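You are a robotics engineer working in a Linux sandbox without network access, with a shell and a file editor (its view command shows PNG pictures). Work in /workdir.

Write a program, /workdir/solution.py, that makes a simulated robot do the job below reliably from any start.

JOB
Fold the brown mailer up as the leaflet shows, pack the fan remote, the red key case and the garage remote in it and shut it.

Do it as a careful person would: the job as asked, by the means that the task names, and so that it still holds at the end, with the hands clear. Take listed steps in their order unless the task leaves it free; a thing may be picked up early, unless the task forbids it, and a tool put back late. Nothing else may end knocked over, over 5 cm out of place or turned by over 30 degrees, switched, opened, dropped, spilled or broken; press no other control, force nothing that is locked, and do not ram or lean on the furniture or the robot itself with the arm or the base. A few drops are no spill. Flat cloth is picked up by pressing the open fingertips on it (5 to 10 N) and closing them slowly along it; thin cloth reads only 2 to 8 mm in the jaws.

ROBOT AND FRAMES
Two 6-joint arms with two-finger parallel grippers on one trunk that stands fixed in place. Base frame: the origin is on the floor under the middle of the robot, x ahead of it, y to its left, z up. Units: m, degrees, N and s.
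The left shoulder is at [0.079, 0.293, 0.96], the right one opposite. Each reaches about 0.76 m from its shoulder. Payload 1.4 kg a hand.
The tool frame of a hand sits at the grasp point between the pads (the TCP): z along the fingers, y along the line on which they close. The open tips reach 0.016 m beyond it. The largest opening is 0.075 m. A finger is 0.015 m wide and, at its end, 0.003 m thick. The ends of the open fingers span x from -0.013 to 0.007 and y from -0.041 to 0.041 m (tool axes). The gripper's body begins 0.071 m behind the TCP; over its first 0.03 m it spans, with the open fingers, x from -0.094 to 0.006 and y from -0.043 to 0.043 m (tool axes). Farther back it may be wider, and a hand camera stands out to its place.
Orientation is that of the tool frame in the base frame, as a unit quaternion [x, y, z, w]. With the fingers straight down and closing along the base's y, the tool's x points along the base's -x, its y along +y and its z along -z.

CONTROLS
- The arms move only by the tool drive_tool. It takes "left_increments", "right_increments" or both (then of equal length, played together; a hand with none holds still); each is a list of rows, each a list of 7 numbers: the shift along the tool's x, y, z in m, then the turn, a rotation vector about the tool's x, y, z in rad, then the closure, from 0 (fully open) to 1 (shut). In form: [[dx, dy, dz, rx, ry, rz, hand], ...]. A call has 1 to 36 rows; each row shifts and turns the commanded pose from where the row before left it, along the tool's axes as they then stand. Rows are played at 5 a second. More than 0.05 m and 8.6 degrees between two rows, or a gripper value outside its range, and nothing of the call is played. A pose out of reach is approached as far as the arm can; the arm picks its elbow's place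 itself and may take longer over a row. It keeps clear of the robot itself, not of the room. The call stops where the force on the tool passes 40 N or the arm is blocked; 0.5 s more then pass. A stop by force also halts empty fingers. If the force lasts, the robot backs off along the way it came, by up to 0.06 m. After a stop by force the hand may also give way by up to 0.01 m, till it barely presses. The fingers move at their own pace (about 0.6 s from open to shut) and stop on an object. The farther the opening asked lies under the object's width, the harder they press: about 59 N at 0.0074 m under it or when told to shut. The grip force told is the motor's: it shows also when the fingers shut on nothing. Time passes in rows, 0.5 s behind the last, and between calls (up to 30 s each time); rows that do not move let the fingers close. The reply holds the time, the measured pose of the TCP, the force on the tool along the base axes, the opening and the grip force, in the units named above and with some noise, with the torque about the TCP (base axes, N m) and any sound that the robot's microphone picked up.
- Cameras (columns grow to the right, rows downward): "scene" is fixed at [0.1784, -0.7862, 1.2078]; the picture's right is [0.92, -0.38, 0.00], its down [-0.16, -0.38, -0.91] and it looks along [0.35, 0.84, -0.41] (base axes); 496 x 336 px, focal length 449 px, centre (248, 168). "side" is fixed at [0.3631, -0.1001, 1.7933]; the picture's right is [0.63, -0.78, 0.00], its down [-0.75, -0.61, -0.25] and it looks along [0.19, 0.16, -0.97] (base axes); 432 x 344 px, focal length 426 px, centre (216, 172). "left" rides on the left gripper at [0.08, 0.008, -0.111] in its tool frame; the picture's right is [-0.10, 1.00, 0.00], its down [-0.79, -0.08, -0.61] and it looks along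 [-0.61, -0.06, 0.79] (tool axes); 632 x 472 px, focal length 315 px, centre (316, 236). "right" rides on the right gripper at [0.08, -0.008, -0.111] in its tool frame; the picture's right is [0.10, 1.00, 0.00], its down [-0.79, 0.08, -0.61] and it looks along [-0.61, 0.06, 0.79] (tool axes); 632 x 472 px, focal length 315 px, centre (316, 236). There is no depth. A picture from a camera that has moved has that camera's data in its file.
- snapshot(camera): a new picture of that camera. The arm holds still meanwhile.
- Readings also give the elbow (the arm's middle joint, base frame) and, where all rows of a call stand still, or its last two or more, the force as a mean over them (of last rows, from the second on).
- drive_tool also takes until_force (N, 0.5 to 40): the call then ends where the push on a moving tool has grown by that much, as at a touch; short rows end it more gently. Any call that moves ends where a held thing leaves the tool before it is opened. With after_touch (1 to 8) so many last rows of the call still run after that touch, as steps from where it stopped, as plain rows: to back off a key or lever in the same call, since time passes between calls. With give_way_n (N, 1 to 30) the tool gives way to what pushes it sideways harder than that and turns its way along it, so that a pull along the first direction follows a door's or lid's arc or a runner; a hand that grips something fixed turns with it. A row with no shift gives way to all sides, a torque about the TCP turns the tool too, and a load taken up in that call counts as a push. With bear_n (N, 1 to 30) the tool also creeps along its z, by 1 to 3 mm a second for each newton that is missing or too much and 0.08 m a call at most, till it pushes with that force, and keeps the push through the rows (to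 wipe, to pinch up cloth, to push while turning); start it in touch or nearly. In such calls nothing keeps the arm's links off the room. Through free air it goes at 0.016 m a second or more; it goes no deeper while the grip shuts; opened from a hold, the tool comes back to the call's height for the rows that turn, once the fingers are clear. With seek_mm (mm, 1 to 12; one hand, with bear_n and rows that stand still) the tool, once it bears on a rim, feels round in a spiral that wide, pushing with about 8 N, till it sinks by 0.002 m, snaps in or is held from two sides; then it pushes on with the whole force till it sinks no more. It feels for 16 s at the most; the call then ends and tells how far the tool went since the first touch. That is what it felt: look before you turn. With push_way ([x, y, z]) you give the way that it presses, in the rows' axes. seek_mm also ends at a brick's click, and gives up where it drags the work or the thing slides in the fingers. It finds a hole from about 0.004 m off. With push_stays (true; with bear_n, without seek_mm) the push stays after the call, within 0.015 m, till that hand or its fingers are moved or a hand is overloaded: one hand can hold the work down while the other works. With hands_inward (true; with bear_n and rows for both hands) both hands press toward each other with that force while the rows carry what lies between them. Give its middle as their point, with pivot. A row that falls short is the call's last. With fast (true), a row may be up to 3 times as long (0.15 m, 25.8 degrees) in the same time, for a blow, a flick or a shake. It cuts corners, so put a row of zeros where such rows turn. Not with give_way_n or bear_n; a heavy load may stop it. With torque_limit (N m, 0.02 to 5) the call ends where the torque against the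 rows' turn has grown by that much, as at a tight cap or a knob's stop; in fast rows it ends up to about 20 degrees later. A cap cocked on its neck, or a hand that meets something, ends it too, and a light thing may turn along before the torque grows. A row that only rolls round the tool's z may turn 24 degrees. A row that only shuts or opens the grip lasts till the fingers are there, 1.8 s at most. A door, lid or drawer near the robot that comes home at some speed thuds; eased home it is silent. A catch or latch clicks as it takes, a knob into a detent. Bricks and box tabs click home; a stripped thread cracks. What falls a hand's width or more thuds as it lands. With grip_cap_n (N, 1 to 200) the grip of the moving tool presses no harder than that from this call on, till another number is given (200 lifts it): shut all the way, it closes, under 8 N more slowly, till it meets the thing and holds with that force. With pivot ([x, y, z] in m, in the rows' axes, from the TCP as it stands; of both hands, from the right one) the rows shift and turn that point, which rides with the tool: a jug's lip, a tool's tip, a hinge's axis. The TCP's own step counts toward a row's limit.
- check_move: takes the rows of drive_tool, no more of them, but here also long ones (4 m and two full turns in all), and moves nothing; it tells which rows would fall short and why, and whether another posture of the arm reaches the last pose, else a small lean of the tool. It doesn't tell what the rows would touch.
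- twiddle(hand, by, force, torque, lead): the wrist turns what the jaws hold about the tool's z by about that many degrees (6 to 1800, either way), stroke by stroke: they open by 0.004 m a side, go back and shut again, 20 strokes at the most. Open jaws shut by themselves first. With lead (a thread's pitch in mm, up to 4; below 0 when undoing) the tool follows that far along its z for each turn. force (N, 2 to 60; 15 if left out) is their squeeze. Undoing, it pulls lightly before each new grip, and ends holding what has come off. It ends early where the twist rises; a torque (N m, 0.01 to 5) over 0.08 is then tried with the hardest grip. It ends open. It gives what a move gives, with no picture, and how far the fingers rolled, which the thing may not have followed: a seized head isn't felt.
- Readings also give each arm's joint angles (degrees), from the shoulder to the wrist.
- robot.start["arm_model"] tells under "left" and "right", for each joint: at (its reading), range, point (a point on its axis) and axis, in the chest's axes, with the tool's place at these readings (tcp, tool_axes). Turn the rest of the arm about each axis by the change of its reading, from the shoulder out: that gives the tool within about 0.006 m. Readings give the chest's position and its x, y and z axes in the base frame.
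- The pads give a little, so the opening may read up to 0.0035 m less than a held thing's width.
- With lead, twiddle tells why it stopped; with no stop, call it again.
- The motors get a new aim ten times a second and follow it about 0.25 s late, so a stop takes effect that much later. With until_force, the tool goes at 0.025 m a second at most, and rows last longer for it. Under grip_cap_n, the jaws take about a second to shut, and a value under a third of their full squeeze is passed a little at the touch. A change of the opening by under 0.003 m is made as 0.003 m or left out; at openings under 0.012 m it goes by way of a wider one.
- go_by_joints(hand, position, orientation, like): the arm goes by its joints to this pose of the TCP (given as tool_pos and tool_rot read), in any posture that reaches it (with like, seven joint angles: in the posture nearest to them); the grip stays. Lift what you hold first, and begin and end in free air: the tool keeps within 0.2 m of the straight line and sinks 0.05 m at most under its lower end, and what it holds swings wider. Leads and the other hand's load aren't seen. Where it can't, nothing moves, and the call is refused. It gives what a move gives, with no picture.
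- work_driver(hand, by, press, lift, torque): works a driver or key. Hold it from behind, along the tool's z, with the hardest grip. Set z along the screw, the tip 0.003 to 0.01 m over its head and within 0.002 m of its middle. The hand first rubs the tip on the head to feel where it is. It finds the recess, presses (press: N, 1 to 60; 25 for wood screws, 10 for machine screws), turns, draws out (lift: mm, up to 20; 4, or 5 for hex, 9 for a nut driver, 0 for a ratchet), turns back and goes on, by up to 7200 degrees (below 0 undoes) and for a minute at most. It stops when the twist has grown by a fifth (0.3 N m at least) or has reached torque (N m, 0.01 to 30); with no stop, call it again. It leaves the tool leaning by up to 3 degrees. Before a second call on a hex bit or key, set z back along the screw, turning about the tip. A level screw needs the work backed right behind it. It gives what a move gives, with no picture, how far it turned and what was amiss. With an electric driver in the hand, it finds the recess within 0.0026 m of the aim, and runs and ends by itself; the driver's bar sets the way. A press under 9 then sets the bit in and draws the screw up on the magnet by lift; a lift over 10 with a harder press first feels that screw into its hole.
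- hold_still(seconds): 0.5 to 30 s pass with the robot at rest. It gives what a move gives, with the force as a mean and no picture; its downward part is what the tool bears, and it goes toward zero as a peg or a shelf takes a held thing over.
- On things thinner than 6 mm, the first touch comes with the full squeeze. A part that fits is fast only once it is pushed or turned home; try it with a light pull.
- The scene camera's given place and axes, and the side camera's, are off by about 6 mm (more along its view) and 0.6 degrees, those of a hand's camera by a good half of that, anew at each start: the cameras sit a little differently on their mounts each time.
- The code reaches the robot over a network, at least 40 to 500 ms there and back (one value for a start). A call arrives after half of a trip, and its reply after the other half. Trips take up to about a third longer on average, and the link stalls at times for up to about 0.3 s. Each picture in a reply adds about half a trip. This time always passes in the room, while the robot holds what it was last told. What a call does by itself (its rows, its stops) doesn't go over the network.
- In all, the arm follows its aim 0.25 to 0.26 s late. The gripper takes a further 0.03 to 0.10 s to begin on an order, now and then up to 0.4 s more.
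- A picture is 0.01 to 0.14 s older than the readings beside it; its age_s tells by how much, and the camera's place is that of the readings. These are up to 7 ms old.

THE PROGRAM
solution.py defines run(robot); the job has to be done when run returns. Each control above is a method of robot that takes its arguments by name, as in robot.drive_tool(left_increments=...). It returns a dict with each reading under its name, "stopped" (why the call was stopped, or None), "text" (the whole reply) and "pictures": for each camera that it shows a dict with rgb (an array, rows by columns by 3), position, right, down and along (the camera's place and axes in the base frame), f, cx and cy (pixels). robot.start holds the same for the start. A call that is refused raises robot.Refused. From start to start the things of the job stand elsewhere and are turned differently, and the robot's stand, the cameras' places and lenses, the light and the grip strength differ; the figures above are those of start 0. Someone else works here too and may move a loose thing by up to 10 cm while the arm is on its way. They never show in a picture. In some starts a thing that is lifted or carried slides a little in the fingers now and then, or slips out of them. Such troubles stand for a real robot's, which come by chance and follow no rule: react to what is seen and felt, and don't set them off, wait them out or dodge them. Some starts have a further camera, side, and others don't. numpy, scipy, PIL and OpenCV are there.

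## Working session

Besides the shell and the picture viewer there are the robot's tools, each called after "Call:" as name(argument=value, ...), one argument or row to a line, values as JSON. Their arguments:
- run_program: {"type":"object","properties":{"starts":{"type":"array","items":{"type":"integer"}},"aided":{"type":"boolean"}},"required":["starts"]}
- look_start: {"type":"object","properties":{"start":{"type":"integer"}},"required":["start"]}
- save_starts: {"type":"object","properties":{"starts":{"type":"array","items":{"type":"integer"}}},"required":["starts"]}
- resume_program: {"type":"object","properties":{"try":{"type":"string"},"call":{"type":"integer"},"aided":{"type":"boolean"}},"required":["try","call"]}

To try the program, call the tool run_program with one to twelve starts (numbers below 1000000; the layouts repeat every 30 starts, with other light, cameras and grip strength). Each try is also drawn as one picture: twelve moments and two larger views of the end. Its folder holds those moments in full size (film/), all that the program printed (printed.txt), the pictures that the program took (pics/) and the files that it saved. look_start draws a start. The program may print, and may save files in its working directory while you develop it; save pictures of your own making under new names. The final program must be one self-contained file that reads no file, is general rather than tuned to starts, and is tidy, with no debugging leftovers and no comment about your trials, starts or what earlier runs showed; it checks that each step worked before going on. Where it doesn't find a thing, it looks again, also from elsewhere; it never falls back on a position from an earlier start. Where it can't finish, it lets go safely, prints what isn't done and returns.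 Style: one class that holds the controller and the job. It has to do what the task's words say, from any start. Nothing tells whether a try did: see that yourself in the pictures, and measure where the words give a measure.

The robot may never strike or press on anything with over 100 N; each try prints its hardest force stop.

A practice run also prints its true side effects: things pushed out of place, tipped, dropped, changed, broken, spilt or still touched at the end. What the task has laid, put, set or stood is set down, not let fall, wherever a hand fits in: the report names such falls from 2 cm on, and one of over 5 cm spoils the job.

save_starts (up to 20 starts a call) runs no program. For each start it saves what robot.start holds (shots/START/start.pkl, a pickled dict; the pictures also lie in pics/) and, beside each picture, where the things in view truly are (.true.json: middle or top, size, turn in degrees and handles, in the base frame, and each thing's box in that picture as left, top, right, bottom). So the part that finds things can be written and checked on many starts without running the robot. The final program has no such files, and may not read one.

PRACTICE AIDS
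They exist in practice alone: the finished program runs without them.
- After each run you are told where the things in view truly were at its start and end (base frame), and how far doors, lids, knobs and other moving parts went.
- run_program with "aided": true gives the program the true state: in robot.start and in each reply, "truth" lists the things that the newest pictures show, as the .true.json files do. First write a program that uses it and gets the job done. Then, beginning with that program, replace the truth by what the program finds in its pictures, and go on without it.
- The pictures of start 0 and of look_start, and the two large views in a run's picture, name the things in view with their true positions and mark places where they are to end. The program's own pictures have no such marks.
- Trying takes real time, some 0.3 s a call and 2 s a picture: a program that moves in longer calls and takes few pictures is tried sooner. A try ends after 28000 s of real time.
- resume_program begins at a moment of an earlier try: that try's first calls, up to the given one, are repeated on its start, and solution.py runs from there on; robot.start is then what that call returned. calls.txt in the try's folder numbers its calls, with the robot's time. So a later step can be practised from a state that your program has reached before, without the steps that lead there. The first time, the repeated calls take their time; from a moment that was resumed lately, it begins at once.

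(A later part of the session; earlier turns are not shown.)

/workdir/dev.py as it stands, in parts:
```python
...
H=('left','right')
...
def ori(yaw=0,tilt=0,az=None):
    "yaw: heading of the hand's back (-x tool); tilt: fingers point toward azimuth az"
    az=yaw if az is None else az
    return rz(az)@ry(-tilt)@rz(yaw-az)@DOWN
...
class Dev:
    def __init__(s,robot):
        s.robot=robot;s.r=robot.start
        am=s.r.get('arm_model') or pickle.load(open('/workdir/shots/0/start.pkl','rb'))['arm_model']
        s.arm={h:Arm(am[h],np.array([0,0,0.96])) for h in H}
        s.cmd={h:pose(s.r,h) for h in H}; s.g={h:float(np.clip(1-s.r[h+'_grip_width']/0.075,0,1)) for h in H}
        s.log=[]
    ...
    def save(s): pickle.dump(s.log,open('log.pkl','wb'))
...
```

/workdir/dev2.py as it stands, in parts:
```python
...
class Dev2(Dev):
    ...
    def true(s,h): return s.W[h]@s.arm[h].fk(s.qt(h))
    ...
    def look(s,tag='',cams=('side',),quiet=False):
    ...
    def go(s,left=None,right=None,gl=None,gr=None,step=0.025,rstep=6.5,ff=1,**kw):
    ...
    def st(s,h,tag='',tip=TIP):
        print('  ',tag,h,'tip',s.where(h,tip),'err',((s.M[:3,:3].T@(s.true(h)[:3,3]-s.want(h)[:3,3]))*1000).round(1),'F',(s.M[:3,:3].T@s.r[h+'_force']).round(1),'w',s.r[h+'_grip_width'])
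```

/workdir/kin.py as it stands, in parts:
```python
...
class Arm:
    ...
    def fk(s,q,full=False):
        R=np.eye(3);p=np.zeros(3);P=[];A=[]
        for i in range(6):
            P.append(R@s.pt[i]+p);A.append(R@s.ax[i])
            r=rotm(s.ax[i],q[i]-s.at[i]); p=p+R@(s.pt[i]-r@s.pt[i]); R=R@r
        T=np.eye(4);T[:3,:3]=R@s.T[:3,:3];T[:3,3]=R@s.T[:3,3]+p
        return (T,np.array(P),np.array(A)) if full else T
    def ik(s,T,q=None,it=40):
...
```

```bash
cd /workdir; cat > fitcol.py <<'E'
from dev import *
import re
from scipy.optimize import least_squares
am=pickle.load(open('shots/0/start.pkl','rb'))['arm_model'];arms={h:Arm(am[h],np.array([0,0,0.96])) for h in H}
O=pickle.load(open('runs/012_start3/st.pkl','rb'));arm=arms['right']
for part in (O[:25],O[25:]):
  for mode in ('pos','full'):
    A_=[];b=[]
    for c,q,F,T in part:
        X,P,A=arm.fk(q,True);J=np.r_[np.cross(A,X[:3,3]-P).T,A.T]
        if mode=='pos': J=J[:3]
        G=np.linalg.solve(J@J.T,J)[:3];A_.append(-G*(c-q));b.append(F)
    A_=np.vstack(A_);b=np.ravel(b);k=np.linalg.lstsq(A_,b,rcond=None)[0];print(mode,k.round(1),np.std(A_@k-b).round(2))
  E=[];Tq=[]
  for c,q,F,T in part:
    X,P,A=arm.fk(q,True);J=np.r_[np.cross(A,X[:3,3]-P).T,A.T];E.append(c-q);Tq.append(-J.T@np.r_[F,T])
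  E=np.array(E);Tq=np.array(Tq);print([np.polyfit(E[:,j],Tq[:,j],1).round(2) for j in range(6)]);print(np.degrees(E.mean(0)),np.degrees(E.std(0)),Tq.mean(0),np.mean([o[2] for o in part],0))
O=pickle.load(open('runs/012_start3/col.pkl','rb'));B=[];n=0
for o in O:
    m=re.search(r'short: row 2 \(row 2: the arm would meet the other arm; short by ([\d.]+) m and ([\d.]+)',o['text'])
    if m: B.append((o,float(m[1]),float(m[2])))
print(len(O),len(B),set(re.sub(r'[\d.]+','#',o['text'])[:90] for o in O))
print([(b[1],b[2]) for b in B[:30]])
E
python3 fitcol.py
```

```text
pos [48.8 73.2 80.5 11.  23.  19.3] 1.15
full [  42.5   65.1   49.1   15.1 -184.6    2.8] 1.1
[array([39.68,  0.04]), array([75.54, -0.11]), array([83.53, -0.2 ]), array([ 7.7 , -0.23]), array([ 6.1 , -0.04]), array([5.12, 0.02])]
[-0.0999  3.3933  1.2122 -5.5509 -0.1665 -0.1082] [0.4083 0.3861 0.656  1.1745 0.7503 0.6348] [-0.027   4.3589  1.565  -0.9788 -0.0622  0.0122] [-1.7412  0.0804 17.0576]
pos [80.2 81.1 66.7  2.7 42.1 95.9] 1.56
full [ 61.   64.7  23.8  18.6 -21.7   9.5] 1.48
[array([69.23,  0.06]), array([31.38,  2.98]), array([88.84, -0.13]), array([-3.83, -0.8 ]), array([ 8.96, -0.02]), array([ 4.24, -0.02])]
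[ 0.1997  3.416   0.9495 -4.241  -0.092  -0.4171] [0.3701 0.487  0.6461 1.1127 0.6506 0.5453] [ 0.2965  4.8526  1.3407 -0.5165 -0.0372 -0.049 ] [-5.4864 -1.2712 12.976 ]
420 331 {'right hand would fall short: row # (row #: the arm would meet the other arm; short by # m ', 'left hand would fall short: row # (row #: the arm would meet the other arm; short by # m a', 'every row is in reach', 'right hand would fall short: row #, # (row #: joint # at its end (# is at the shoulder); s', 'left hand would fall short: row #, # (row #: joint # at its end (# is at the shoulder); sh', 'left hand would fall short: row # (row #: joint # at its end (# is at the shoulder); short'}
[(0.147, 0.0), (0.163, 0.0), (0.089, 0.0), (0.186, 0.0), (0.107, 0.0), (0.071, 0.0), (0.069, 0.0), (0.213, 0.0), (0.101, 0.0), (0.203, 0.0), (0.139, 0.0), (0.082, 0.0), (0.155, 0.0), (0.177, 0.0), (0.138, 0.0), (0.093, 0.0), (0.074, 0.0), (0.175, 0.0), (0.13, 0.0), (0.126, 0.0), (0.176, 0.0), (0.007, 0.0), (0.214, 0.0), (0.061, 0.0), (0.118, 0.0), (0.14, 0.0), (0.006, 0.0), (0.203, 0.0), (0.114, 0.0), (0.053, 0.0)]
```

```bash
cd /workdir; cat > fitcol.py <<'E'
from dev import *
import re
from scipy.optimize import least_squares
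am=pickle.load(open('shots/0/start.pkl','rb'))['arm_model'];arms={h:Arm(am[h],np.array([0,0,0.96])) for h in H}
O=pickle.load(open('runs/012_start3/col.pkl','rb'));B=[]
def frames(h,T):
    q,e=arms[h].ik(T);X,P,A=arms[h].fk(q,True);return X,P,A
for o in O:
    m=re.search(r'short: row 2 \(row 2: the arm would meet the other arm; short by ([\d.]+) m and ([\d.]+)',o['text'])
    a=o['still'];b=H[1-H.index(a)]
    if m and float(m[2])<1:
        T=o['T'].copy();u=o['mid'][:3,3]-T[:3,3];T[:3,3]+=u/np.linalg.norm(u)*float(m[1])
        if float(m[1])<0.27: B.append(((a,frames(a,o['Ts']),o['g'][a]),(b,frames(b,T),o['g'][b])))
names=[]
def spheres(h,fr,g,x):
    T,P,A=fr;w=(1-g)*0.0375;tool=lambda p:T[:3,:3]@p+T[:3,3];S=[];sg=1 if h=='left' else -1
    for t in np.linspace(0,0.9,8): S.append((P[2]+(P[3]-P[2])*t,x[0],'fore'))
    S.append((P[3],x[1],'w1'));S.append((P[4]+A[4]*sg*x[10],x[2],'w2'))
    for z in np.linspace(-0.21,-0.10,5): S.append((tool([-0.044,0,z]),x[3],'roll'))
    for xx in (-0.044-x[8],-0.044+x[8]):
        for y in (-x[9],x[9]): S.append((tool([xx,y,-0.08]),x[4],'plate'))
    for s in(-1,1):
        S.append((tool([-0.003,s*w,0.005]),x[5],'tip'));S.append((tool([x[11],s*(w+x[12]),-0.045]),x[6],'fing'))
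    S.append((tool([x[13],0.008*sg,x[14]]),x[7],'cam'));S.append((tool([0.03,0.008*sg,-0.115]),x[15],'boom'))
    return np.array([s[0] for s in S]),np.array([s[1] for s in S]),[s[2] for s in S]
x0=np.array([0.04,0.045,0.04,0.04,0.025,0.012,0.025,0.02,0.03,0.025,0,-0.02,0.005,0.08,-0.111,0.012])
def res(x,who=None):
    out=[]
    for a,b in B:
        p,r,n=spheres(*a,x);p2,r2,n2=spheres(*b,x);D=np.linalg.norm(p[:,None]-p2,axis=2)-r[:,None]-r2
        out.append(D.min())
        if who is not None: i,j=np.unravel_index(D.argmin(),D.shape);who.append(tuple(sorted((n[i],n2[j]))))
    return np.r_[np.array(out)/0.004,(x-x0)/0.015]
print(np.percentile(res(x0)[:len(B)]*4,[5,25,50,75,95]))
x=least_squares(res,x0,x_scale=0.01,loss='soft_l1').x;who=[];r=res(x,who)[:len(B)]*4
print(x.round(4),np.percentile(r,[1,5,25,50,75,95,99]).round(1))
import collections
for k,n in collections.Counter(who).most_common(): v=r[[w==k for w in who]];print(k,n,v.mean().round(1),v.std().round(1),end='; ')
E
python3 fitcol.py
```

```text
[-28.6814 -13.5494   0.8962  13.9722  25.9531]
[ 0.0222  0.053   0.0374  0.0271  0.0087  0.0077  0.0111  0.0163  0.0415  0.0413  0.0281 -0.0363  0.0171  0.0899 -0.112   0.0081] [-13.   -9.8  -4.2   0.3   4.   12.2  22.5]
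('w2', 'w2') 110 -0.5 5.6; ('w1', 'w2') 69 0.7 5.3; ('plate', 'w2') 50 2.7 9.8; ('fing', 'plate') 13 1.4 7.4; ('plate', 'plate') 11 0.6 9.6; ('plate', 'roll') 10 -3.3 5.8; ('cam', 'roll') 10 1.7 3.8; ('roll', 'w2') 9 3.2 2.4; ('fing', 'roll') 9 -5.9 7.1; ('cam', 'plate') 6 -1.0 3.0; ('fing', 'fing') 4 1.4 3.9; ('fing', 'tip') 4 1.6 7.5; ('fore', 'w2') 4 0.7 3.1; ('cam', 'w2') 3 1.9 6.4; ('roll', 'tip') 3 2.3 5.9; ('plate', 'tip') 3 3.5 3.1; ('boom', 'w2') 3 1.0 0.8; ('cam', 'cam') 2 -5.2 5.4; ('fing', 'w2') 2 15.1 9.8; ('cam', 'fing') 1 -4.1 0.0; ('boom', 'plate') 1 -9.0 0.0; ('w1', 'w1') 1 -4.4 0.0; ('tip', 'tip') 1 -7.3 0.0; ('fore', 'w1') 1 -10.9 0.0; 
```

```bash
cd /workdir && ls && cat kin.py && cat dev.py && cat dev2.py && cat solution.py
```

```text
__pycache__
crop.py
dev.py
dev2.py
fit0.py
fit1.py
fit2.py
fit3.py
fitcol.py
kin.py
mont.py
pics
plot.py
runs
shots
solution.py
start0
v
import numpy as np
from scipy.spatial.transform import Rotation as Rot
def rotm(axis,ang):
    x,y,z=axis; c,s=np.cos(ang),np.sin(ang); C=1-c
    return np.array([[c+x*x*C,x*y*C-z*s,x*z*C+y*s],[y*x*C+z*s,c+y*y*C,y*z*C-x*s],[z*x*C-y*s,z*y*C+x*s,c+z*z*C]])
class Arm:
    J=[0,1,3,4,5,6]
    def __init__(s,m,chest):
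        s.at=np.radians(m['at'])[s.J]; s.rng=np.radians(m['range'])[s.J]
        s.pt=np.array(m['point'])[s.J]+chest; ax=np.array(m['axis'])[s.J]; s.ax=ax/np.linalg.norm(ax,axis=1)[:,None]
        s.T=np.eye(4); s.T[:3,:3]=Rot.from_matrix(np.array(m['tool_axes']).T).as_matrix(); s.T[:3,3]=np.array(m['tcp'])+chest
    def fk(s,q,full=False):
        R=np.eye(3);p=np.zeros(3);P=[];A=[]
        for i in range(6):
            P.append(R@s.pt[i]+p);A.append(R@s.ax[i])
            r=rotm(s.ax[i],q[i]-s.at[i]); p=p+R@(s.pt[i]-r@s.pt[i]); R=R@r
        T=np.eye(4);T[:3,:3]=R@s.T[:3,:3];T[:3,3]=R@s.T[:3,3]+p
        return (T,np.array(P),np.array(A)) if full else T
    def ik(s,T,q=None,it=40):
        if q is None:
            d=T[:3,3]-s.pt[0]; q=np.array([np.arctan2(d[1],d[0])*s.ax[0][2],0.9,1.4,0.8,1.57,0])
        q=np.array(q,float)
        for k in range(it):
            F,P,A=s.fk(q,True)
            e=np.r_[T[:3,3]-F[:3,3],0.2*Rot.from_matrix(T[:3,:3]@F[:3,:3].T).as_rotvec()]
            if np.linalg.norm(e)<2e-5: break
            J=np.r_[np.cross(A,F[:3,3]-P).T,0.2*A.T]
            dq=J.T@np.linalg.solve(J@J.T+1e-5*np.eye(6),e)
            q=np.clip(q+dq*min(1,0.4/np.abs(dq).max()),s.rng[:,0],s.rng[:,1])
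        return q,np.linalg.norm(e)
import numpy as np, pickle, cv2
from scipy.spatial.transform import Rotation as Rot
from kin import Arm, rotm
np.set_printoptions(precision=4,suppress=True,linewidth=170)
H=('left','right')
def mk(R=np.eye(3),p=(0,0,0)):
    T=np.eye(4);T[:3,:3]=R;T[:3,3]=p;return T
def inv(T): return mk(T[:3,:3].T,-T[:3,:3].T@T[:3,3])
def rx(a): return rotm((1,0,0),np.radians(a))
def ry(a): return rotm((0,1,0),np.radians(a))
def rz(a): return rotm((0,0,1),np.radians(a))
DOWN=np.diag([-1.,1,-1])
def ori(yaw=0,tilt=0,az=None):
    "yaw: heading of the hand's back (-x tool); tilt: fingers point toward azimuth az"
    az=yaw if az is None else az
    return rz(az)@ry(-tilt)@rz(yaw-az)@DOWN
def pose(r,h): return mk(Rot.from_quat(r[h+'_tool_rot']).as_matrix(),r[h+'_tool_pos'])
def lerp(A,B,t):
    rv=Rot.from_matrix(A[:3,:3].T@B[:3,:3]).as_rotvec()
    return mk(A[:3,:3]@Rot.from_rotvec(rv*t).as_matrix(),A[:3,3]*(1-t)+B[:3,3]*t)
def dist(A,B): return np.linalg.norm(A[:3,3]-B[:3,3]),np.linalg.norm(Rot.from_matrix(A[:3,:3].T@B[:3,:3]).as_rotvec())
class Dev:
    def __init__(s,robot):
        s.robot=robot;s.r=robot.start
        am=s.r.get('arm_model') or pickle.load(open('/workdir/shots/0/start.pkl','rb'))['arm_model']
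        s.arm={h:Arm(am[h],np.array([0,0,0.96])) for h in H}
        s.cmd={h:pose(s.r,h) for h in H}; s.g={h:float(np.clip(1-s.r[h+'_grip_width']/0.075,0,1)) for h in H}
        s.log=[]
    def q(s,h): return np.radians(s.r[h+'_joint angles'])[Arm.J]
    def pose(s,h): return pose(s.r,h)
    def move(s,left=None,right=None,gl=None,gr=None,step=0.03,rstep=7,**kw):
        tg={h:(t if isinstance(t,list) else [t]) for h,t in zip(H,(left,right)) if t is not None}
        for h,g in zip(H,(gl,gr)):
            if g is not None:
                s.g[h]=g
                if h not in tg: tg[h]=[s.cmd[h]]
        n=max(len(t) for t in tg.values())
        path={h:[s.cmd[h]] for h in tg}
        for i in range(n):
            seg={h:(path[h][-1],t[min(i,len(t)-1)]) for h,t in tg.items()}
            k=max(int(max(dist(*ab)[0]/step,np.degrees(dist(*ab)[1])/rstep)+0.999) for ab in seg.values());k=max(k,1)
            for h in tg: path[h]+=[lerp(*seg[h],(j+1)/k) for j in range(k)]
        N=len(path[list(tg)[0]])-1
        for a in range(0,N,36):
            b=min(N,a+36);args={}
            for h in tg:
                rows=[]
                for i in range(a,b):
                    D=inv(path[h][i])@path[h][i+1]
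                    rows.append([float(x) for x in (*D[:3,3],*Rot.from_matrix(D[:3,:3]).as_rotvec(),s.g[h])])
                args[h+'_increments']=rows
            s.r=s.robot.drive_tool(**args,**kw)
            for h in tg: s.cmd[h]=path[h][b]
            if s.r['stopped']:
                print('STOP',s.r['stopped'])
                for h in tg: s.cmd[h]=s.pose(h)
                break
        return s.r
    def snap(s,c,tag=''):
        r=s.robot.snapshot(camera=c);p=r['pictures'][c]
        s.log.append(dict(tag=tag,cam=c,pic=p,r={k:v for k,v in s.r.items() if k not in('pictures','text')},truth=r.get('truth'),cmd={h:s.cmd[h].copy() for h in H}))
        s.truth={t['name']:t for t in r.get('truth') or []}
        return p
    def save(s): pickle.dump(s.log,open('log.pkl','wb'))
    def show(s,h,tag=''):
        P=s.pose(h);print(tag,h,'t',s.r['t'],'pos',P[:3,3],'err',(P[:3,3]-s.cmd[h][:3,3])*1000,round(np.degrees(dist(P,s.cmd[h])[1]),1),'F',s.r[h+'_force'],'w',s.r[h+'_grip_width'],'q',s.r[h+'_joint angles'])
def camT(p):
    R=Rot.from_matrix(np.array([p['right'],p['down'],p['along']]).T).as_matrix();return mk(R,p['position'])
def proj(p,C,X):
    x=(np.asarray(X,float)-C[:3,3])@C[:3,:3]
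    return np.stack([x[...,0]/x[...,2]*p['f']+p['cx'],x[...,1]/x[...,2]*p['f']+p['cy']],-1)
def mframe(t): return mk(rz(t['yaw']),[t['centre'][0],t['centre'][1],0.74])
def rect(p,C,box=(-0.25,0.25,-0.15,0.32),res=0.001,z=0.003):
    xs=np.arange(box[0],box[1],res);ys=np.arange(box[3],box[2],-res);X,Y=np.meshgrid(xs,ys)
    uv=(proj(p,C,np.stack([X,Y,X*0+z],-1))-0.5).astype(np.float32)
    return cv2.remap(p['rgb'],uv[...,0],uv[...,1],cv2.INTER_CUBIC)
from dev import *
FR=np.radians([0.3,0.7,0.6,0.35,0.38,0.38])
OFF={3:{'left':[0.51,-0.31,1.04,-2.05,0.21,0.42,-1.6,0.3,3.2,0.96,-0.52],'right':[-0.88,-0.58,0.9,3.96,-1.88,1.69,18.6,-0.2,-0.6,-0.83,0.03]},
     8:{'left':[0.15,-0.02,0.53,1.26,0.92,1.82,6.2,-2.2,0.2,0.72,-0.58],'right':[0.35,-1.02,1.47,-1.47,1.46,-1.88,0,4.4,-0.9,-0.45,-0.29]}}
SHORT={'front wall':'FW','back wall':'BW','left front ear':'LFE','right front ear':'RFE','left back ear':'LBE','right back ear':'RBE','left outer wall':'LO','left wall top':'LT','left inner wall':'LI','right outer wall':'RO','right wall top':'RT','right inner wall':'RI','lid':'LID','left lid wing':'LW','right lid wing':'RW','tuck flap':'TF'}
TIP=np.array([-0.003,0,0.016])
class Dev2(Dev):
    def __init__(s,robot,start=3,M=None):
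        super().__init__(robot)
        s.off={h:np.radians(OFF[start][h][:6]) for h in H}
        s.W={h:mk(p=s.arm[h].pt[0]+np.array(OFF[start][h][6:9])/1000)@mk(Rot.from_rotvec(np.radians(OFF[start][h][9:]+[0])).as_matrix())@mk(p=-s.arm[h].pt[0]) for h in H}
        s.qd={h:s.qt(h) for h in H};s.ff={h:np.zeros(6) for h in H}
        s.M=M;s.ang={}
        if M is None: s.look(quiet=True)
    def qt(s,h): return s.arm[h].ik(s.pose(h),s.q(h))[0]+s.off[h]
    def true(s,h): return s.W[h]@s.arm[h].fk(s.qt(h))
    def want(s,h): return s.W[h]@s.arm[h].fk(s.qd[h])
    def look(s,tag='',cams=('side',),quiet=False):
        a={}
        for c in cams:
            s.snap(c,tag)
            for k,t in s.truth.items():
                if 'now' in t and k[13:] in SHORT: a[SHORT[k[13:]]]=t['now']
            if 'brown mailer' in s.truth: s.Mt=s.truth['brown mailer'];s.M=mframe(s.Mt)
        s.ang.update(a)
        if not quiet: print('  [%d]'%(len(s.log)-1),tag,'t',s.r['t'],' '.join(f'{k}{a[k]:.0f}' for k in SHORT.values() if k in a and abs(a[k])>0.5),'| M',s.Mt['centre'],s.Mt['yaw'],s.Mt['tilt'])
    def P(s,p,R,tip=TIP):
        "tool pose with the point tip at p (mm, mailer frame); R in the job frame (mailer y ahead = +x)"
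        Rw=s.M[:3,:3]@rz(90)@R
        return mk(Rw,s.M[:3,3]+s.M[:3,:3]@(np.array(p,float)/1000)-Rw@tip)
    def where(s,h,tip=TIP):
        T=inv(s.M)@s.true(h);return ((T[:3,3]+T[:3,:3]@tip)*1000).round(1)
    def go(s,left=None,right=None,gl=None,gr=None,step=0.025,rstep=6.5,ff=1,**kw):
        tg={h:(t if isinstance(t,list) else [t]) for h,t in zip(H,(left,right)) if t is not None}
        n=max(len(t) for t in tg.values());path={h:[s.want(h)] for h in tg}
        for i in range(n):
            seg={h:(path[h][-1],t[min(i,len(t)-1)]) for h,t in tg.items()}
            k=max(1,max(int(max(dist(*ab)[0]/step,np.degrees(dist(*ab)[1])/rstep)+0.999) for ab in seg.values()))
            for h in tg: path[h]+=[lerp(*seg[h],(j+1)/k) for j in range(k)]
        out={}
        for h in tg:
            out[h]=[];worst=0
            for T in path[h][1:]:
                q,e=s.arm[h].ik(inv(s.W[h])@T,s.qd[h]);worst=max(worst,e)
                s.ff[h]=np.clip(s.ff[h]+6*(q-s.qd[h]),-FR,FR);s.qd[h]=q
                out[h].append(s.arm[h].fk(q-s.off[h]+ff*s.ff[h]))
            if worst>0.002: print('  UNREACH',h,round(worst,3),np.degrees(q).round())
        r=s.move(**out,gl=gl,gr=gr,step=0.049,rstep=8.5,**kw)
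        if r['stopped']:
            for h in tg: s.qd[h]=s.qt(h);s.ff[h]=np.zeros(6)
        snd=[l for l in r['text'].split('\n') if 'sound' in l or 'heard' in l]
        if snd: print('  ',snd)
        return r
    def settle(s,h,tol=0.0015,n=3):
        b=np.zeros(6);last=np.zeros(6)
        for k in range(n):
            if dist(s.true(h),s.want(h))[0]<tol: break
            e=s.qd[h]-s.qt(h);big=np.abs(e)>np.radians(0.1)
            cur=s.arm[h].ik(s.cmd[h],s.q(h))[0]+s.off[h]-s.qd[h]
            s.ff[h]=np.where(big,np.where(np.sign(e)*(cur+e)>FR,cur+e,FR*np.sign(e)),cur)
            s.move(**{h:s.arm[h].fk(s.qd[h]-s.off[h]+s.ff[h])},step=0.049,rstep=8.5)
    def st(s,h,tag='',tip=TIP):
        print('  ',tag,h,'tip',s.where(h,tip),'err',((s.M[:3,:3].T@(s.true(h)[:3,3]-s.want(h)[:3,3]))*1000).round(1),'F',(s.M[:3,:3].T@s.r[h+'_force']).round(1),'w',s.r[h+'_grip_width'])
import sys; sys.path.insert(0,'/workdir')
from dev2 import *
def run(robot):
    d=Dev2(robot,3);P=d.P;rng=np.random.default_rng(0);out=[]
    d.go(left=P((-250,-50,150),ori(0,10)),gl=1,gr=1)
    for p,R in [((250,-70,0),ori(0,0)),((200,130,0),ori(20,25))]:
        d.go(right=P(np.add(p,(0,0,80)),R));d.go(right=P(np.add(p,(0,0,10)),R));d.go(right=P(np.add(p,(0,0,-22)),R),step=0.005)
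        q0=d.qd['right']-d.off['right']
        for k in range(25):
            c=q0+np.radians(rng.uniform(-1,1,6)*[1.2,1,1,2,2,2])
            d.move(right=[d.arm['right'].fk(c)]*3)
            out.append((c,d.arm['right'].ik(d.pose('right'),c)[0],d.r['right_mean force'] if 'right_mean force' in d.r else d.r['right_force'],d.r['right_ft_torque']))
        d.go(right=P(np.add(p,(0,0,80)),R))
    pickle.dump(out,open('st.pkl','wb'))
    out=[]
    def rand(h,c,s):
        sg=1 if h=='left' else -1
        while True:
            p=np.array(c)+rng.uniform(-1,1,3)*s
            az=np.degrees(np.arctan2(p[1]-0.3*sg,p[0]-0.06))
            T=mk(ori(az+rng.uniform(-100,100),rng.uniform(0,45),az+rng.uniform(-110,110)),p);q,e=d.arm[h].ik(T)
            if e<1e-3 and np.minimum(q-d.arm[h].rng[:,0],d.arm[h].rng[:,1]-q).min()>0.1: return T,q
    for k in range(14):
        a,b=H[k%2],H[1-k%2];sg=1 if a=='left' else -1
        d.move(**{b:mk(ori(0,10),[0.33,-0.42*sg,0.93])})
        T,q=rand(a,(0.40,0.04*sg,0.89),(0.07,0.05,0.02));q0=d.q(a)
        d.move(**{a:[d.arm[a].fk(q0+(q-q0)*t) for t in (0.25,0.5,0.75,1)],'g'+a[0]:float(k%4<2),'g'+b[0]:float(k%3==0)},step=0.04)
        for i in range(30):
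            T2,_=rand(b,T[:3,3]+[0,0,0.02],(0.08,0.05,0.07));mid=T2.copy();mid[1,3]-=0.28*sg
            path=[d.cmd[b],mid,T2];rows=[]
            for A,B in zip(path,path[1:]):
                D=inv(A)@B;rows.append([*D[:3,3],*Rot.from_matrix(D[:3,:3]).as_rotvec(),d.g[b]])
            r=robot.check_move(**{b+'_increments':[[float(x) for x in row] for row in rows]})
            out.append(dict(still=a,Ts=d.pose(a),Tc=d.cmd[a],g=dict(d.g),mid=mid,T=T2,text=r['text']))
            if k==0 and i<5: print(r['text'])
    pickle.dump(out,open('col.pkl','wb'))
```

View /workdir/start0/pics/000_scene.png

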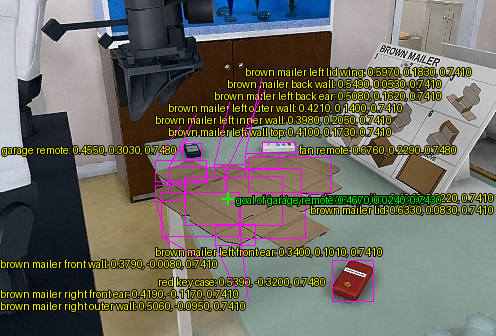

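```bash
cd /workdir && ls v | head -50; ls runs; python3 -c "
import json
t=json.load(open('shots/3/pics/000_side.true.json'))
for x in (t if isinstance(t,list) else t['things']): print(x)
"; cat fit0.py; cat mont.py crop.py
```

```text
a.png
b.png
s0_left.png
s0_right.png
s0_scene.png
s0_side.png
scenes0.png
scenes1.png
sides0.png
sides1.png
003_start0
004_start0
005_start3
005_start8
006_start3
006_start8
007_start3
008_start3
009_start3
010_start3
011_start3
012_start3
{'name': 'brown mailer', 'centre': [0.422, -0.046, 0.741], 'size': [0.186, 0.118, 0.003], 'yaw': -88.0, 'tilt': 0, 'foot_top_z': [0.74, 0.743], 'box': [174, 164, 246, 209]}
{'name': 'fan remote', 'centre': [0.529, 0.18, 0.748], 'size': [0.04, 0.088, 0.017], 'yaw': -78.0, 'tilt': 0, 'foot_top_z': [0.74, 0.757], 'box': [286, 209, 310, 246]}
{'name': 'brown mailer inside', 'top': [0.426, -0.046, 0.743], 'size': [0.142, 0.091], 'yaw': -88.0}
{'name': 'red key case', 'centre': [0.342, -0.4, 0.748], 'size': [0.042, 0.082, 0.017], 'yaw': 69.0, 'tilt': 0, 'foot_top_z': [0.74, 0.757], 'box': [65, 139, 93, 170]}
{'name': 'garage remote', 'centre': [0.316, 0.246, 0.748], 'size': [0.04, 0.072, 0.017], 'yaw': 164.0, 'tilt': 0, 'foot_top_z': [0.74, 0.757], 'box': [304, 139, 333, 160]}
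{'name': 'brown mailer right front ear', 'centre': [0.337, -0.165, 0.741], 'handles': [[0.342, -0.186, 0.741]], 'moves': 'turns', 'axis': [-1.0, -0.04, 0.0], 'pivot': [0.334, -0.139, 0.741], 'now': -0.0, 'shut_open': [90.0, 0.0], 'box': [156, 145, 176, 165]}
{'name': 'brown mailer front wall', 'centre': [0.332, -0.049, 0.741], 'moves': 'turns', 'axis': [-0.04, 1.0, 0.0], 'pivot': [0.363, -0.048, 0.741], 'now': 0.0, 'shut_open': [90.0, 0.0], 'box': [176, 143, 243, 166]}
{'name': 'brown mailer left front ear', 'centre': [0.328, 0.067, 0.741], 'handles': [[0.332, 0.088, 0.741]], 'moves': 'turns', 'axis': [1.0, 0.04, 0.0], 'pivot': [0.327, 0.041, 0.741], 'now': -0.0, 'shut_open': [90.0, 0.0], 'box': [242, 143, 263, 163]}
{'name': 'brown mailer right outer wall', 'centre': [0.427, -0.171, 0.741], 'moves': 'turns', 'axis': [-1.0, -0.04, 0.0], 'pivot': [0.425, -0.139, 0.741], 'now': -0.0, 'shut_open': [90.0, 0.0], 'box': [150, 165, 175, 210]}
{'name': 'brown mailer right wall top', 'centre': [0.428, -0.206, 0.741], 'moves': 'turns', 'axis': [-1.0, -0.04, 0.0], 'pivot': [0.428, -0.202, 0.741], 'now': 0.0, 'shut_open': [90.0, 0.0], 'box': [147, 167, 151, 208]}
{'name': 'brown mailer left wall top', 'centre': [0.416, 0.114, 0.741], 'moves': 'turns', 'axis': [1.0, 0.04, 0.0], 'pivot': [0.416, 0.11, 0.741], 'now': 0.0, 'shut_open': [90.0, 0.0], 'box': [268, 165, 273, 206]}
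{'name': 'brown mailer left outer wall', 'centre': [0.417, 0.079, 0.741], 'moves': 'turns', 'axis': [1.0, 0.04, 0.0], 'pivot': [0.418, 0.047, 0.741], 'now': -0.0, 'shut_open': [90.0, 0.0], 'box': [244, 163, 271, 208]}
{'name': 'brown mailer left inner wall', 'centre': [0.415, 0.148, 0.741], 'handles': [[0.414, 0.171, 0.741]], 'moves': 'turns', 'axis': [1.0, 0.04, 0.0], 'pivot': [0.416, 0.117, 0.741], 'now': 0.0, 'shut_open': [90.0, 0.0], 'box': [270, 165, 297, 206]}
{'name': 'brown mailer right inner wall', 'centre': [0.429, -0.24, 0.741], 'handles': [[0.43, -0.263, 0.741]], 'moves': 'turns', 'axis': [-1.0, -0.04, 0.0], 'pivot': [0.428, -0.209, 0.741], 'now': 0.0, 'shut_open': [90.0, 0.0], 'box': [123, 167, 149, 208]}
{'name': 'brown mailer right back ear', 'centre': [0.515, -0.159, 0.741], 'handles': [[0.512, -0.179, 0.741]], 'moves': 'turns', 'axis': [-1.0, -0.04, 0.0], 'pivot': [0.516, -0.132, 0.741], 'now': 0.0, 'shut_open': [90.0, 0.0], 'box': [154, 210, 176, 232]}
{'name': 'brown mailer back wall', 'centre': [0.513, -0.042, 0.741], 'moves': 'turns', 'axis': [0.04, -1.0, 0.0], 'pivot': [0.481, -0.044, 0.741], 'now': -0.0, 'shut_open': [90.0, 0.0], 'box': [175, 207, 246, 233]}
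from dev import *
from scipy.ndimage import map_coordinates
half=[(0,-112.5),(6.7,-115.3),(9.5,-122),(90,-122),(90,-120),(119,-118.5),(143.5,-105),(143.5,-63),(143.5,-60.5),(156,-60.5),(156,-56.5),(163,-56),(223.3,-53.5),(223.3,-41),(226,-40),(226,-22),(223.3,-21),(223.3,21),(226,22),(226,40),(223.3,41),(223.3,53.5),(163,56),(156,56.5),(156,60.5),(143.5,60.5),(143.5,63),(143.5,105),(119,118.5),(90,120),(83,125),(95,129.5),(110,141),(124,156),(135,172.5),(135,211),(82,230),(82,236.5),(76.5,236.5),(76.5,273),(74,283),(67,290.5),(57,293.3),(0,293.3)]
def samples(half,step=4):
    poly=np.array(half+[(-x,y) for x,y in half[-2:0:-1]],float);P=[];N=[]
    for a,b in zip(poly,np.roll(poly,-1,0)):
        l=np.linalg.norm(b-a)
        if l<6: continue
        n=int(l/step);t=(b-a)/l
        for k in range(n): P.append(a+(b-a)*(k+.5)/n);N.append([t[1],-t[0]])
    return np.c_[np.array(P)/1000,np.full(len(P),0.003)],np.c_[N,np.zeros(len(N))]
def feat(rgb):
    f=cv2.GaussianBlur(rgb.astype(np.float32),(0,0),0.7)+8
    return np.log(f[...,0]/f[...,1]),f.max(2)
def fit(p,C,P,N,ranges=(30,20,12,6,4,3,3)):
    F,V=feat(p['rgb'])
    for rg in ranges:
        uv=proj(p,C,P);n=proj(p,C,P+N*1e-3)-uv
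        t=proj(p,C,P+np.cross(N,[0,0,1])*1e-3)-uv;t/=np.linalg.norm(t,axis=1)[:,None]
        n-=t*(n*t).sum(1)[:,None];n/=np.linalg.norm(n,axis=1)[:,None]
        s=np.arange(-rg-3,rg+3.1,0.5);g=uv[:,None]+s[None,:,None]*n[:,None]-0.5
        f=map_coordinates(F,[g[...,1],g[...,0]],order=1,cval=np.nan);v=map_coordinates(V,[g[...,1],g[...,0]],order=1,cval=0)
        d=f[:,3:-9]-f[:,9:-3];d=np.nan_to_num(d)*(np.minimum(v[:,:-12],v[:,12:])>85)
        k=d.argmax(1);ok=d.max(1)>0.15;off=s[6:-6][k]
        tgt=uv+off[:,None]*n
        for it in range(4):
            r=((proj(p,C,P)-tgt)*n).sum(1);J=[]
            for j in range(6):
                e=np.zeros(6);e[j]=1e-5;C2=C@mk(Rot.from_rotvec(e[3:]).as_matrix(),e[:3])
                J.append((((proj(p,C2,P)-tgt)*n).sum(1)-r)/1e-5)
            J=np.array(J).T;w=ok/(1+(r/(rg/3))**2)
            x=-np.linalg.solve(J.T@(J*w[:,None])+np.diag([1e4]*3+[1e2]*3)*rg,J.T@(w*r))
            C=C@mk(Rot.from_rotvec(x[3:]).as_matrix(),x[:3])
    return C,ok.sum(),np.sqrt(np.mean(r[ok]**2))
if __name__=='__main__':
    L=pickle.load(open('runs/004_start0/log.pkl','rb'))
    M=mk(rz(-70),[0.464,0.022,0.74]);P,N=samples(half);ims=[]
    for i in [3,4,5,6,7,8,9,19]:
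        p=L[i]['pic'];C0=inv(M)@camT(p);C,n,e=fit(p,C0,P,N);D=inv(C0)@C
        print(i,n,round(e,2),D[:3,3]*1000,np.degrees(Rot.from_matrix(D[:3,:3]).as_rotvec()))
        im=rect(p,C,(-0.24,0.24,-0.13,0.30),0.00033333).astype(float);im[im.max(2)<80]=np.nan;ims.append(im)
    A=np.nan_to_num(np.nanmedian(ims,0)).astype(np.uint8)
    for x in range(-240,240,10):
        for y in range(-130,300,10): cv2.circle(A,((x+240)*3,(300-y)*3),2 if x%50==0 and y%50==0 else 0,(255,0,0),-1)
    for x,y in half: cv2.circle(A,(int((x+240)*3),int((300-y)*3)),2,(0,0,255),-1)
    cv2.imwrite('v/a.png',A[...,::-1])
import sys,pickle,numpy as np,cv2
def mont(ims,cols,out,scale=1,labels=None):
    h=max(i.shape[0] for i in ims);w=max(i.shape[1] for i in ims)
    rows=(len(ims)+cols-1)//cols;W=np.zeros((rows*h,cols*w,3),np.uint8)
    for k,i in enumerate(ims):
        i=np.ascontiguousarray(i).copy()
        if labels: cv2.putText(i,str(labels[k]),(4,16),0,0.5,(255,255,0),1,cv2.LINE_AA)
        W[k//cols*h:k//cols*h+i.shape[0],k%cols*w:k%cols*w+i.shape[1]]=i
    if scale!=1: W=cv2.resize(W,None,fx=scale,fy=scale,interpolation=cv2.INTER_CUBIC if scale>1 else cv2.INTER_AREA)
    cv2.imwrite(out,W[:,:,::-1])
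if __name__=='__main__':
    import glob
    run=glob.glob(f'runs/{int(sys.argv[1]):03d}_*')[0];L=pickle.load(open(run+'/log.pkl','rb'))
    idx=eval(sys.argv[2],{'N':len(L),'L':L}) if len(sys.argv)>2 else range(len(L));idx=list(idx)
    cols=int(sys.argv[3]) if len(sys.argv)>3 else 3;sc=float(sys.argv[4]) if len(sys.argv)>4 else 1
    ims=[L[i]['pic']['rgb'][::-1,::-1] if L[i]['cam'] in('left','right') else L[i]['pic']['rgb'] for i in idx]
    mont(ims,cols,'v/a.png',sc,[f"{i} {L[i]['cam']} {L[i]['tag']}" for i in idx])
import sys,pickle,glob,cv2
from mont import mont
run=glob.glob(f'runs/{int(sys.argv[1]):03d}_*')[0];L=pickle.load(open(run+'/log.pkl','rb'))
idx=list(eval(sys.argv[2]));x0,y0,x1,y1=eval(sys.argv[3]);sc=float(sys.argv[5])
ims=[cv2.resize((L[i]['pic']['rgb'][::-1,::-1] if L[i]['cam'] in('left','right') else L[i]['pic']['rgb'])[y0:y1,x0:x1].copy(),None,fx=sc,fy=sc,interpolation=cv2.INTER_CUBIC) for i in idx]
ims=[(255*(i/255.)**0.6).astype('uint8') for i in ims]
mont(ims,int(sys.argv[4]),'v/a.png',1,[f"{i} {L[i]['tag']}" for i in idx])
```

View /workdir/shots/3/pics/000_side.png

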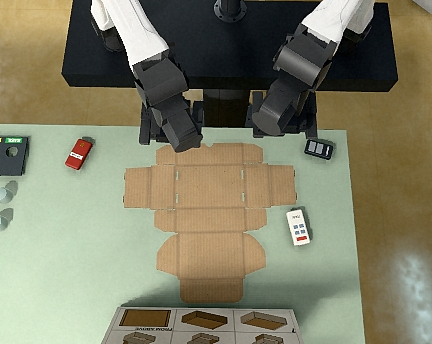

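```bash
cd /workdir && cat > solution.py <<'EOF'
import sys; sys.path.insert(0,'/workdir')
from dev2 import *
def run(robot):
    d=Dev2(robot,3);P=d.P
    RL=ori(-30,12,-80);RR=ori(30,12,80)
    d.go(left=P((-125,0,60),RL),right=P((125,0,60),RR),gl=1,gr=1)
    d.go(left=P((-125,0,12),RL),right=P((125,0,12),RR))
    d.go(left=P((-125,0,-6),RL),right=P((125,0,-6),RR),step=0.005)
    d.st('left');d.st('right')
    d.go(left=P((-125,-75,-6),RL),right=P((125,-75,-6),RR),step=0.008)
    d.st('left');d.st('right')
    d.go(left=P((-125,-75,40),RL),right=P((125,-75,40),RR))
    d.look('slid',('side','scene'))
    RL=ori(-40,20,-80)
    d.go(left=P((-50,10,30),RL),right=P((50,-150,40),ori(80,35,0)))
    d.go(left=P((-50,10,-10),RL),step=0.006);d.st('left')
    d.go(right=P((50,-135,-18),ori(80,35,0)));d.st('right')
    d.go(right=P((50,-114,-18),ori(80,35,0)),step=0.008);d.st('right')
    d.look('under',('side','scene'))
    def arc(a,r=50):
        t=np.radians(a)
        return P((50,-59-r*np.cos(t)-4*np.sin(t),3+r*np.sin(t)-4*np.cos(t)),ori(80,float(np.interp(a,[0,40,90],[35,35,5])),0))
    cur=0
    for a in (30,60,90,120,145,165):
        d.go(right=[arc(x) for x in np.linspace(cur,a,2+int((a-cur)/10))],step=0.012);d.st('right',f'at {a}')
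        d.look(f'at{a}',('side','scene'))
        cur=max(-10,a-80)
        d.go(right=[arc(x) for x in np.linspace(a,cur,9)],step=0.012)
        d.look(f'rel{a}',('side',))
    d.r=robot.hold_still(seconds=20);d.look('later',('side','scene'))
    d.save()
EOF
```

```text
(no output)
```

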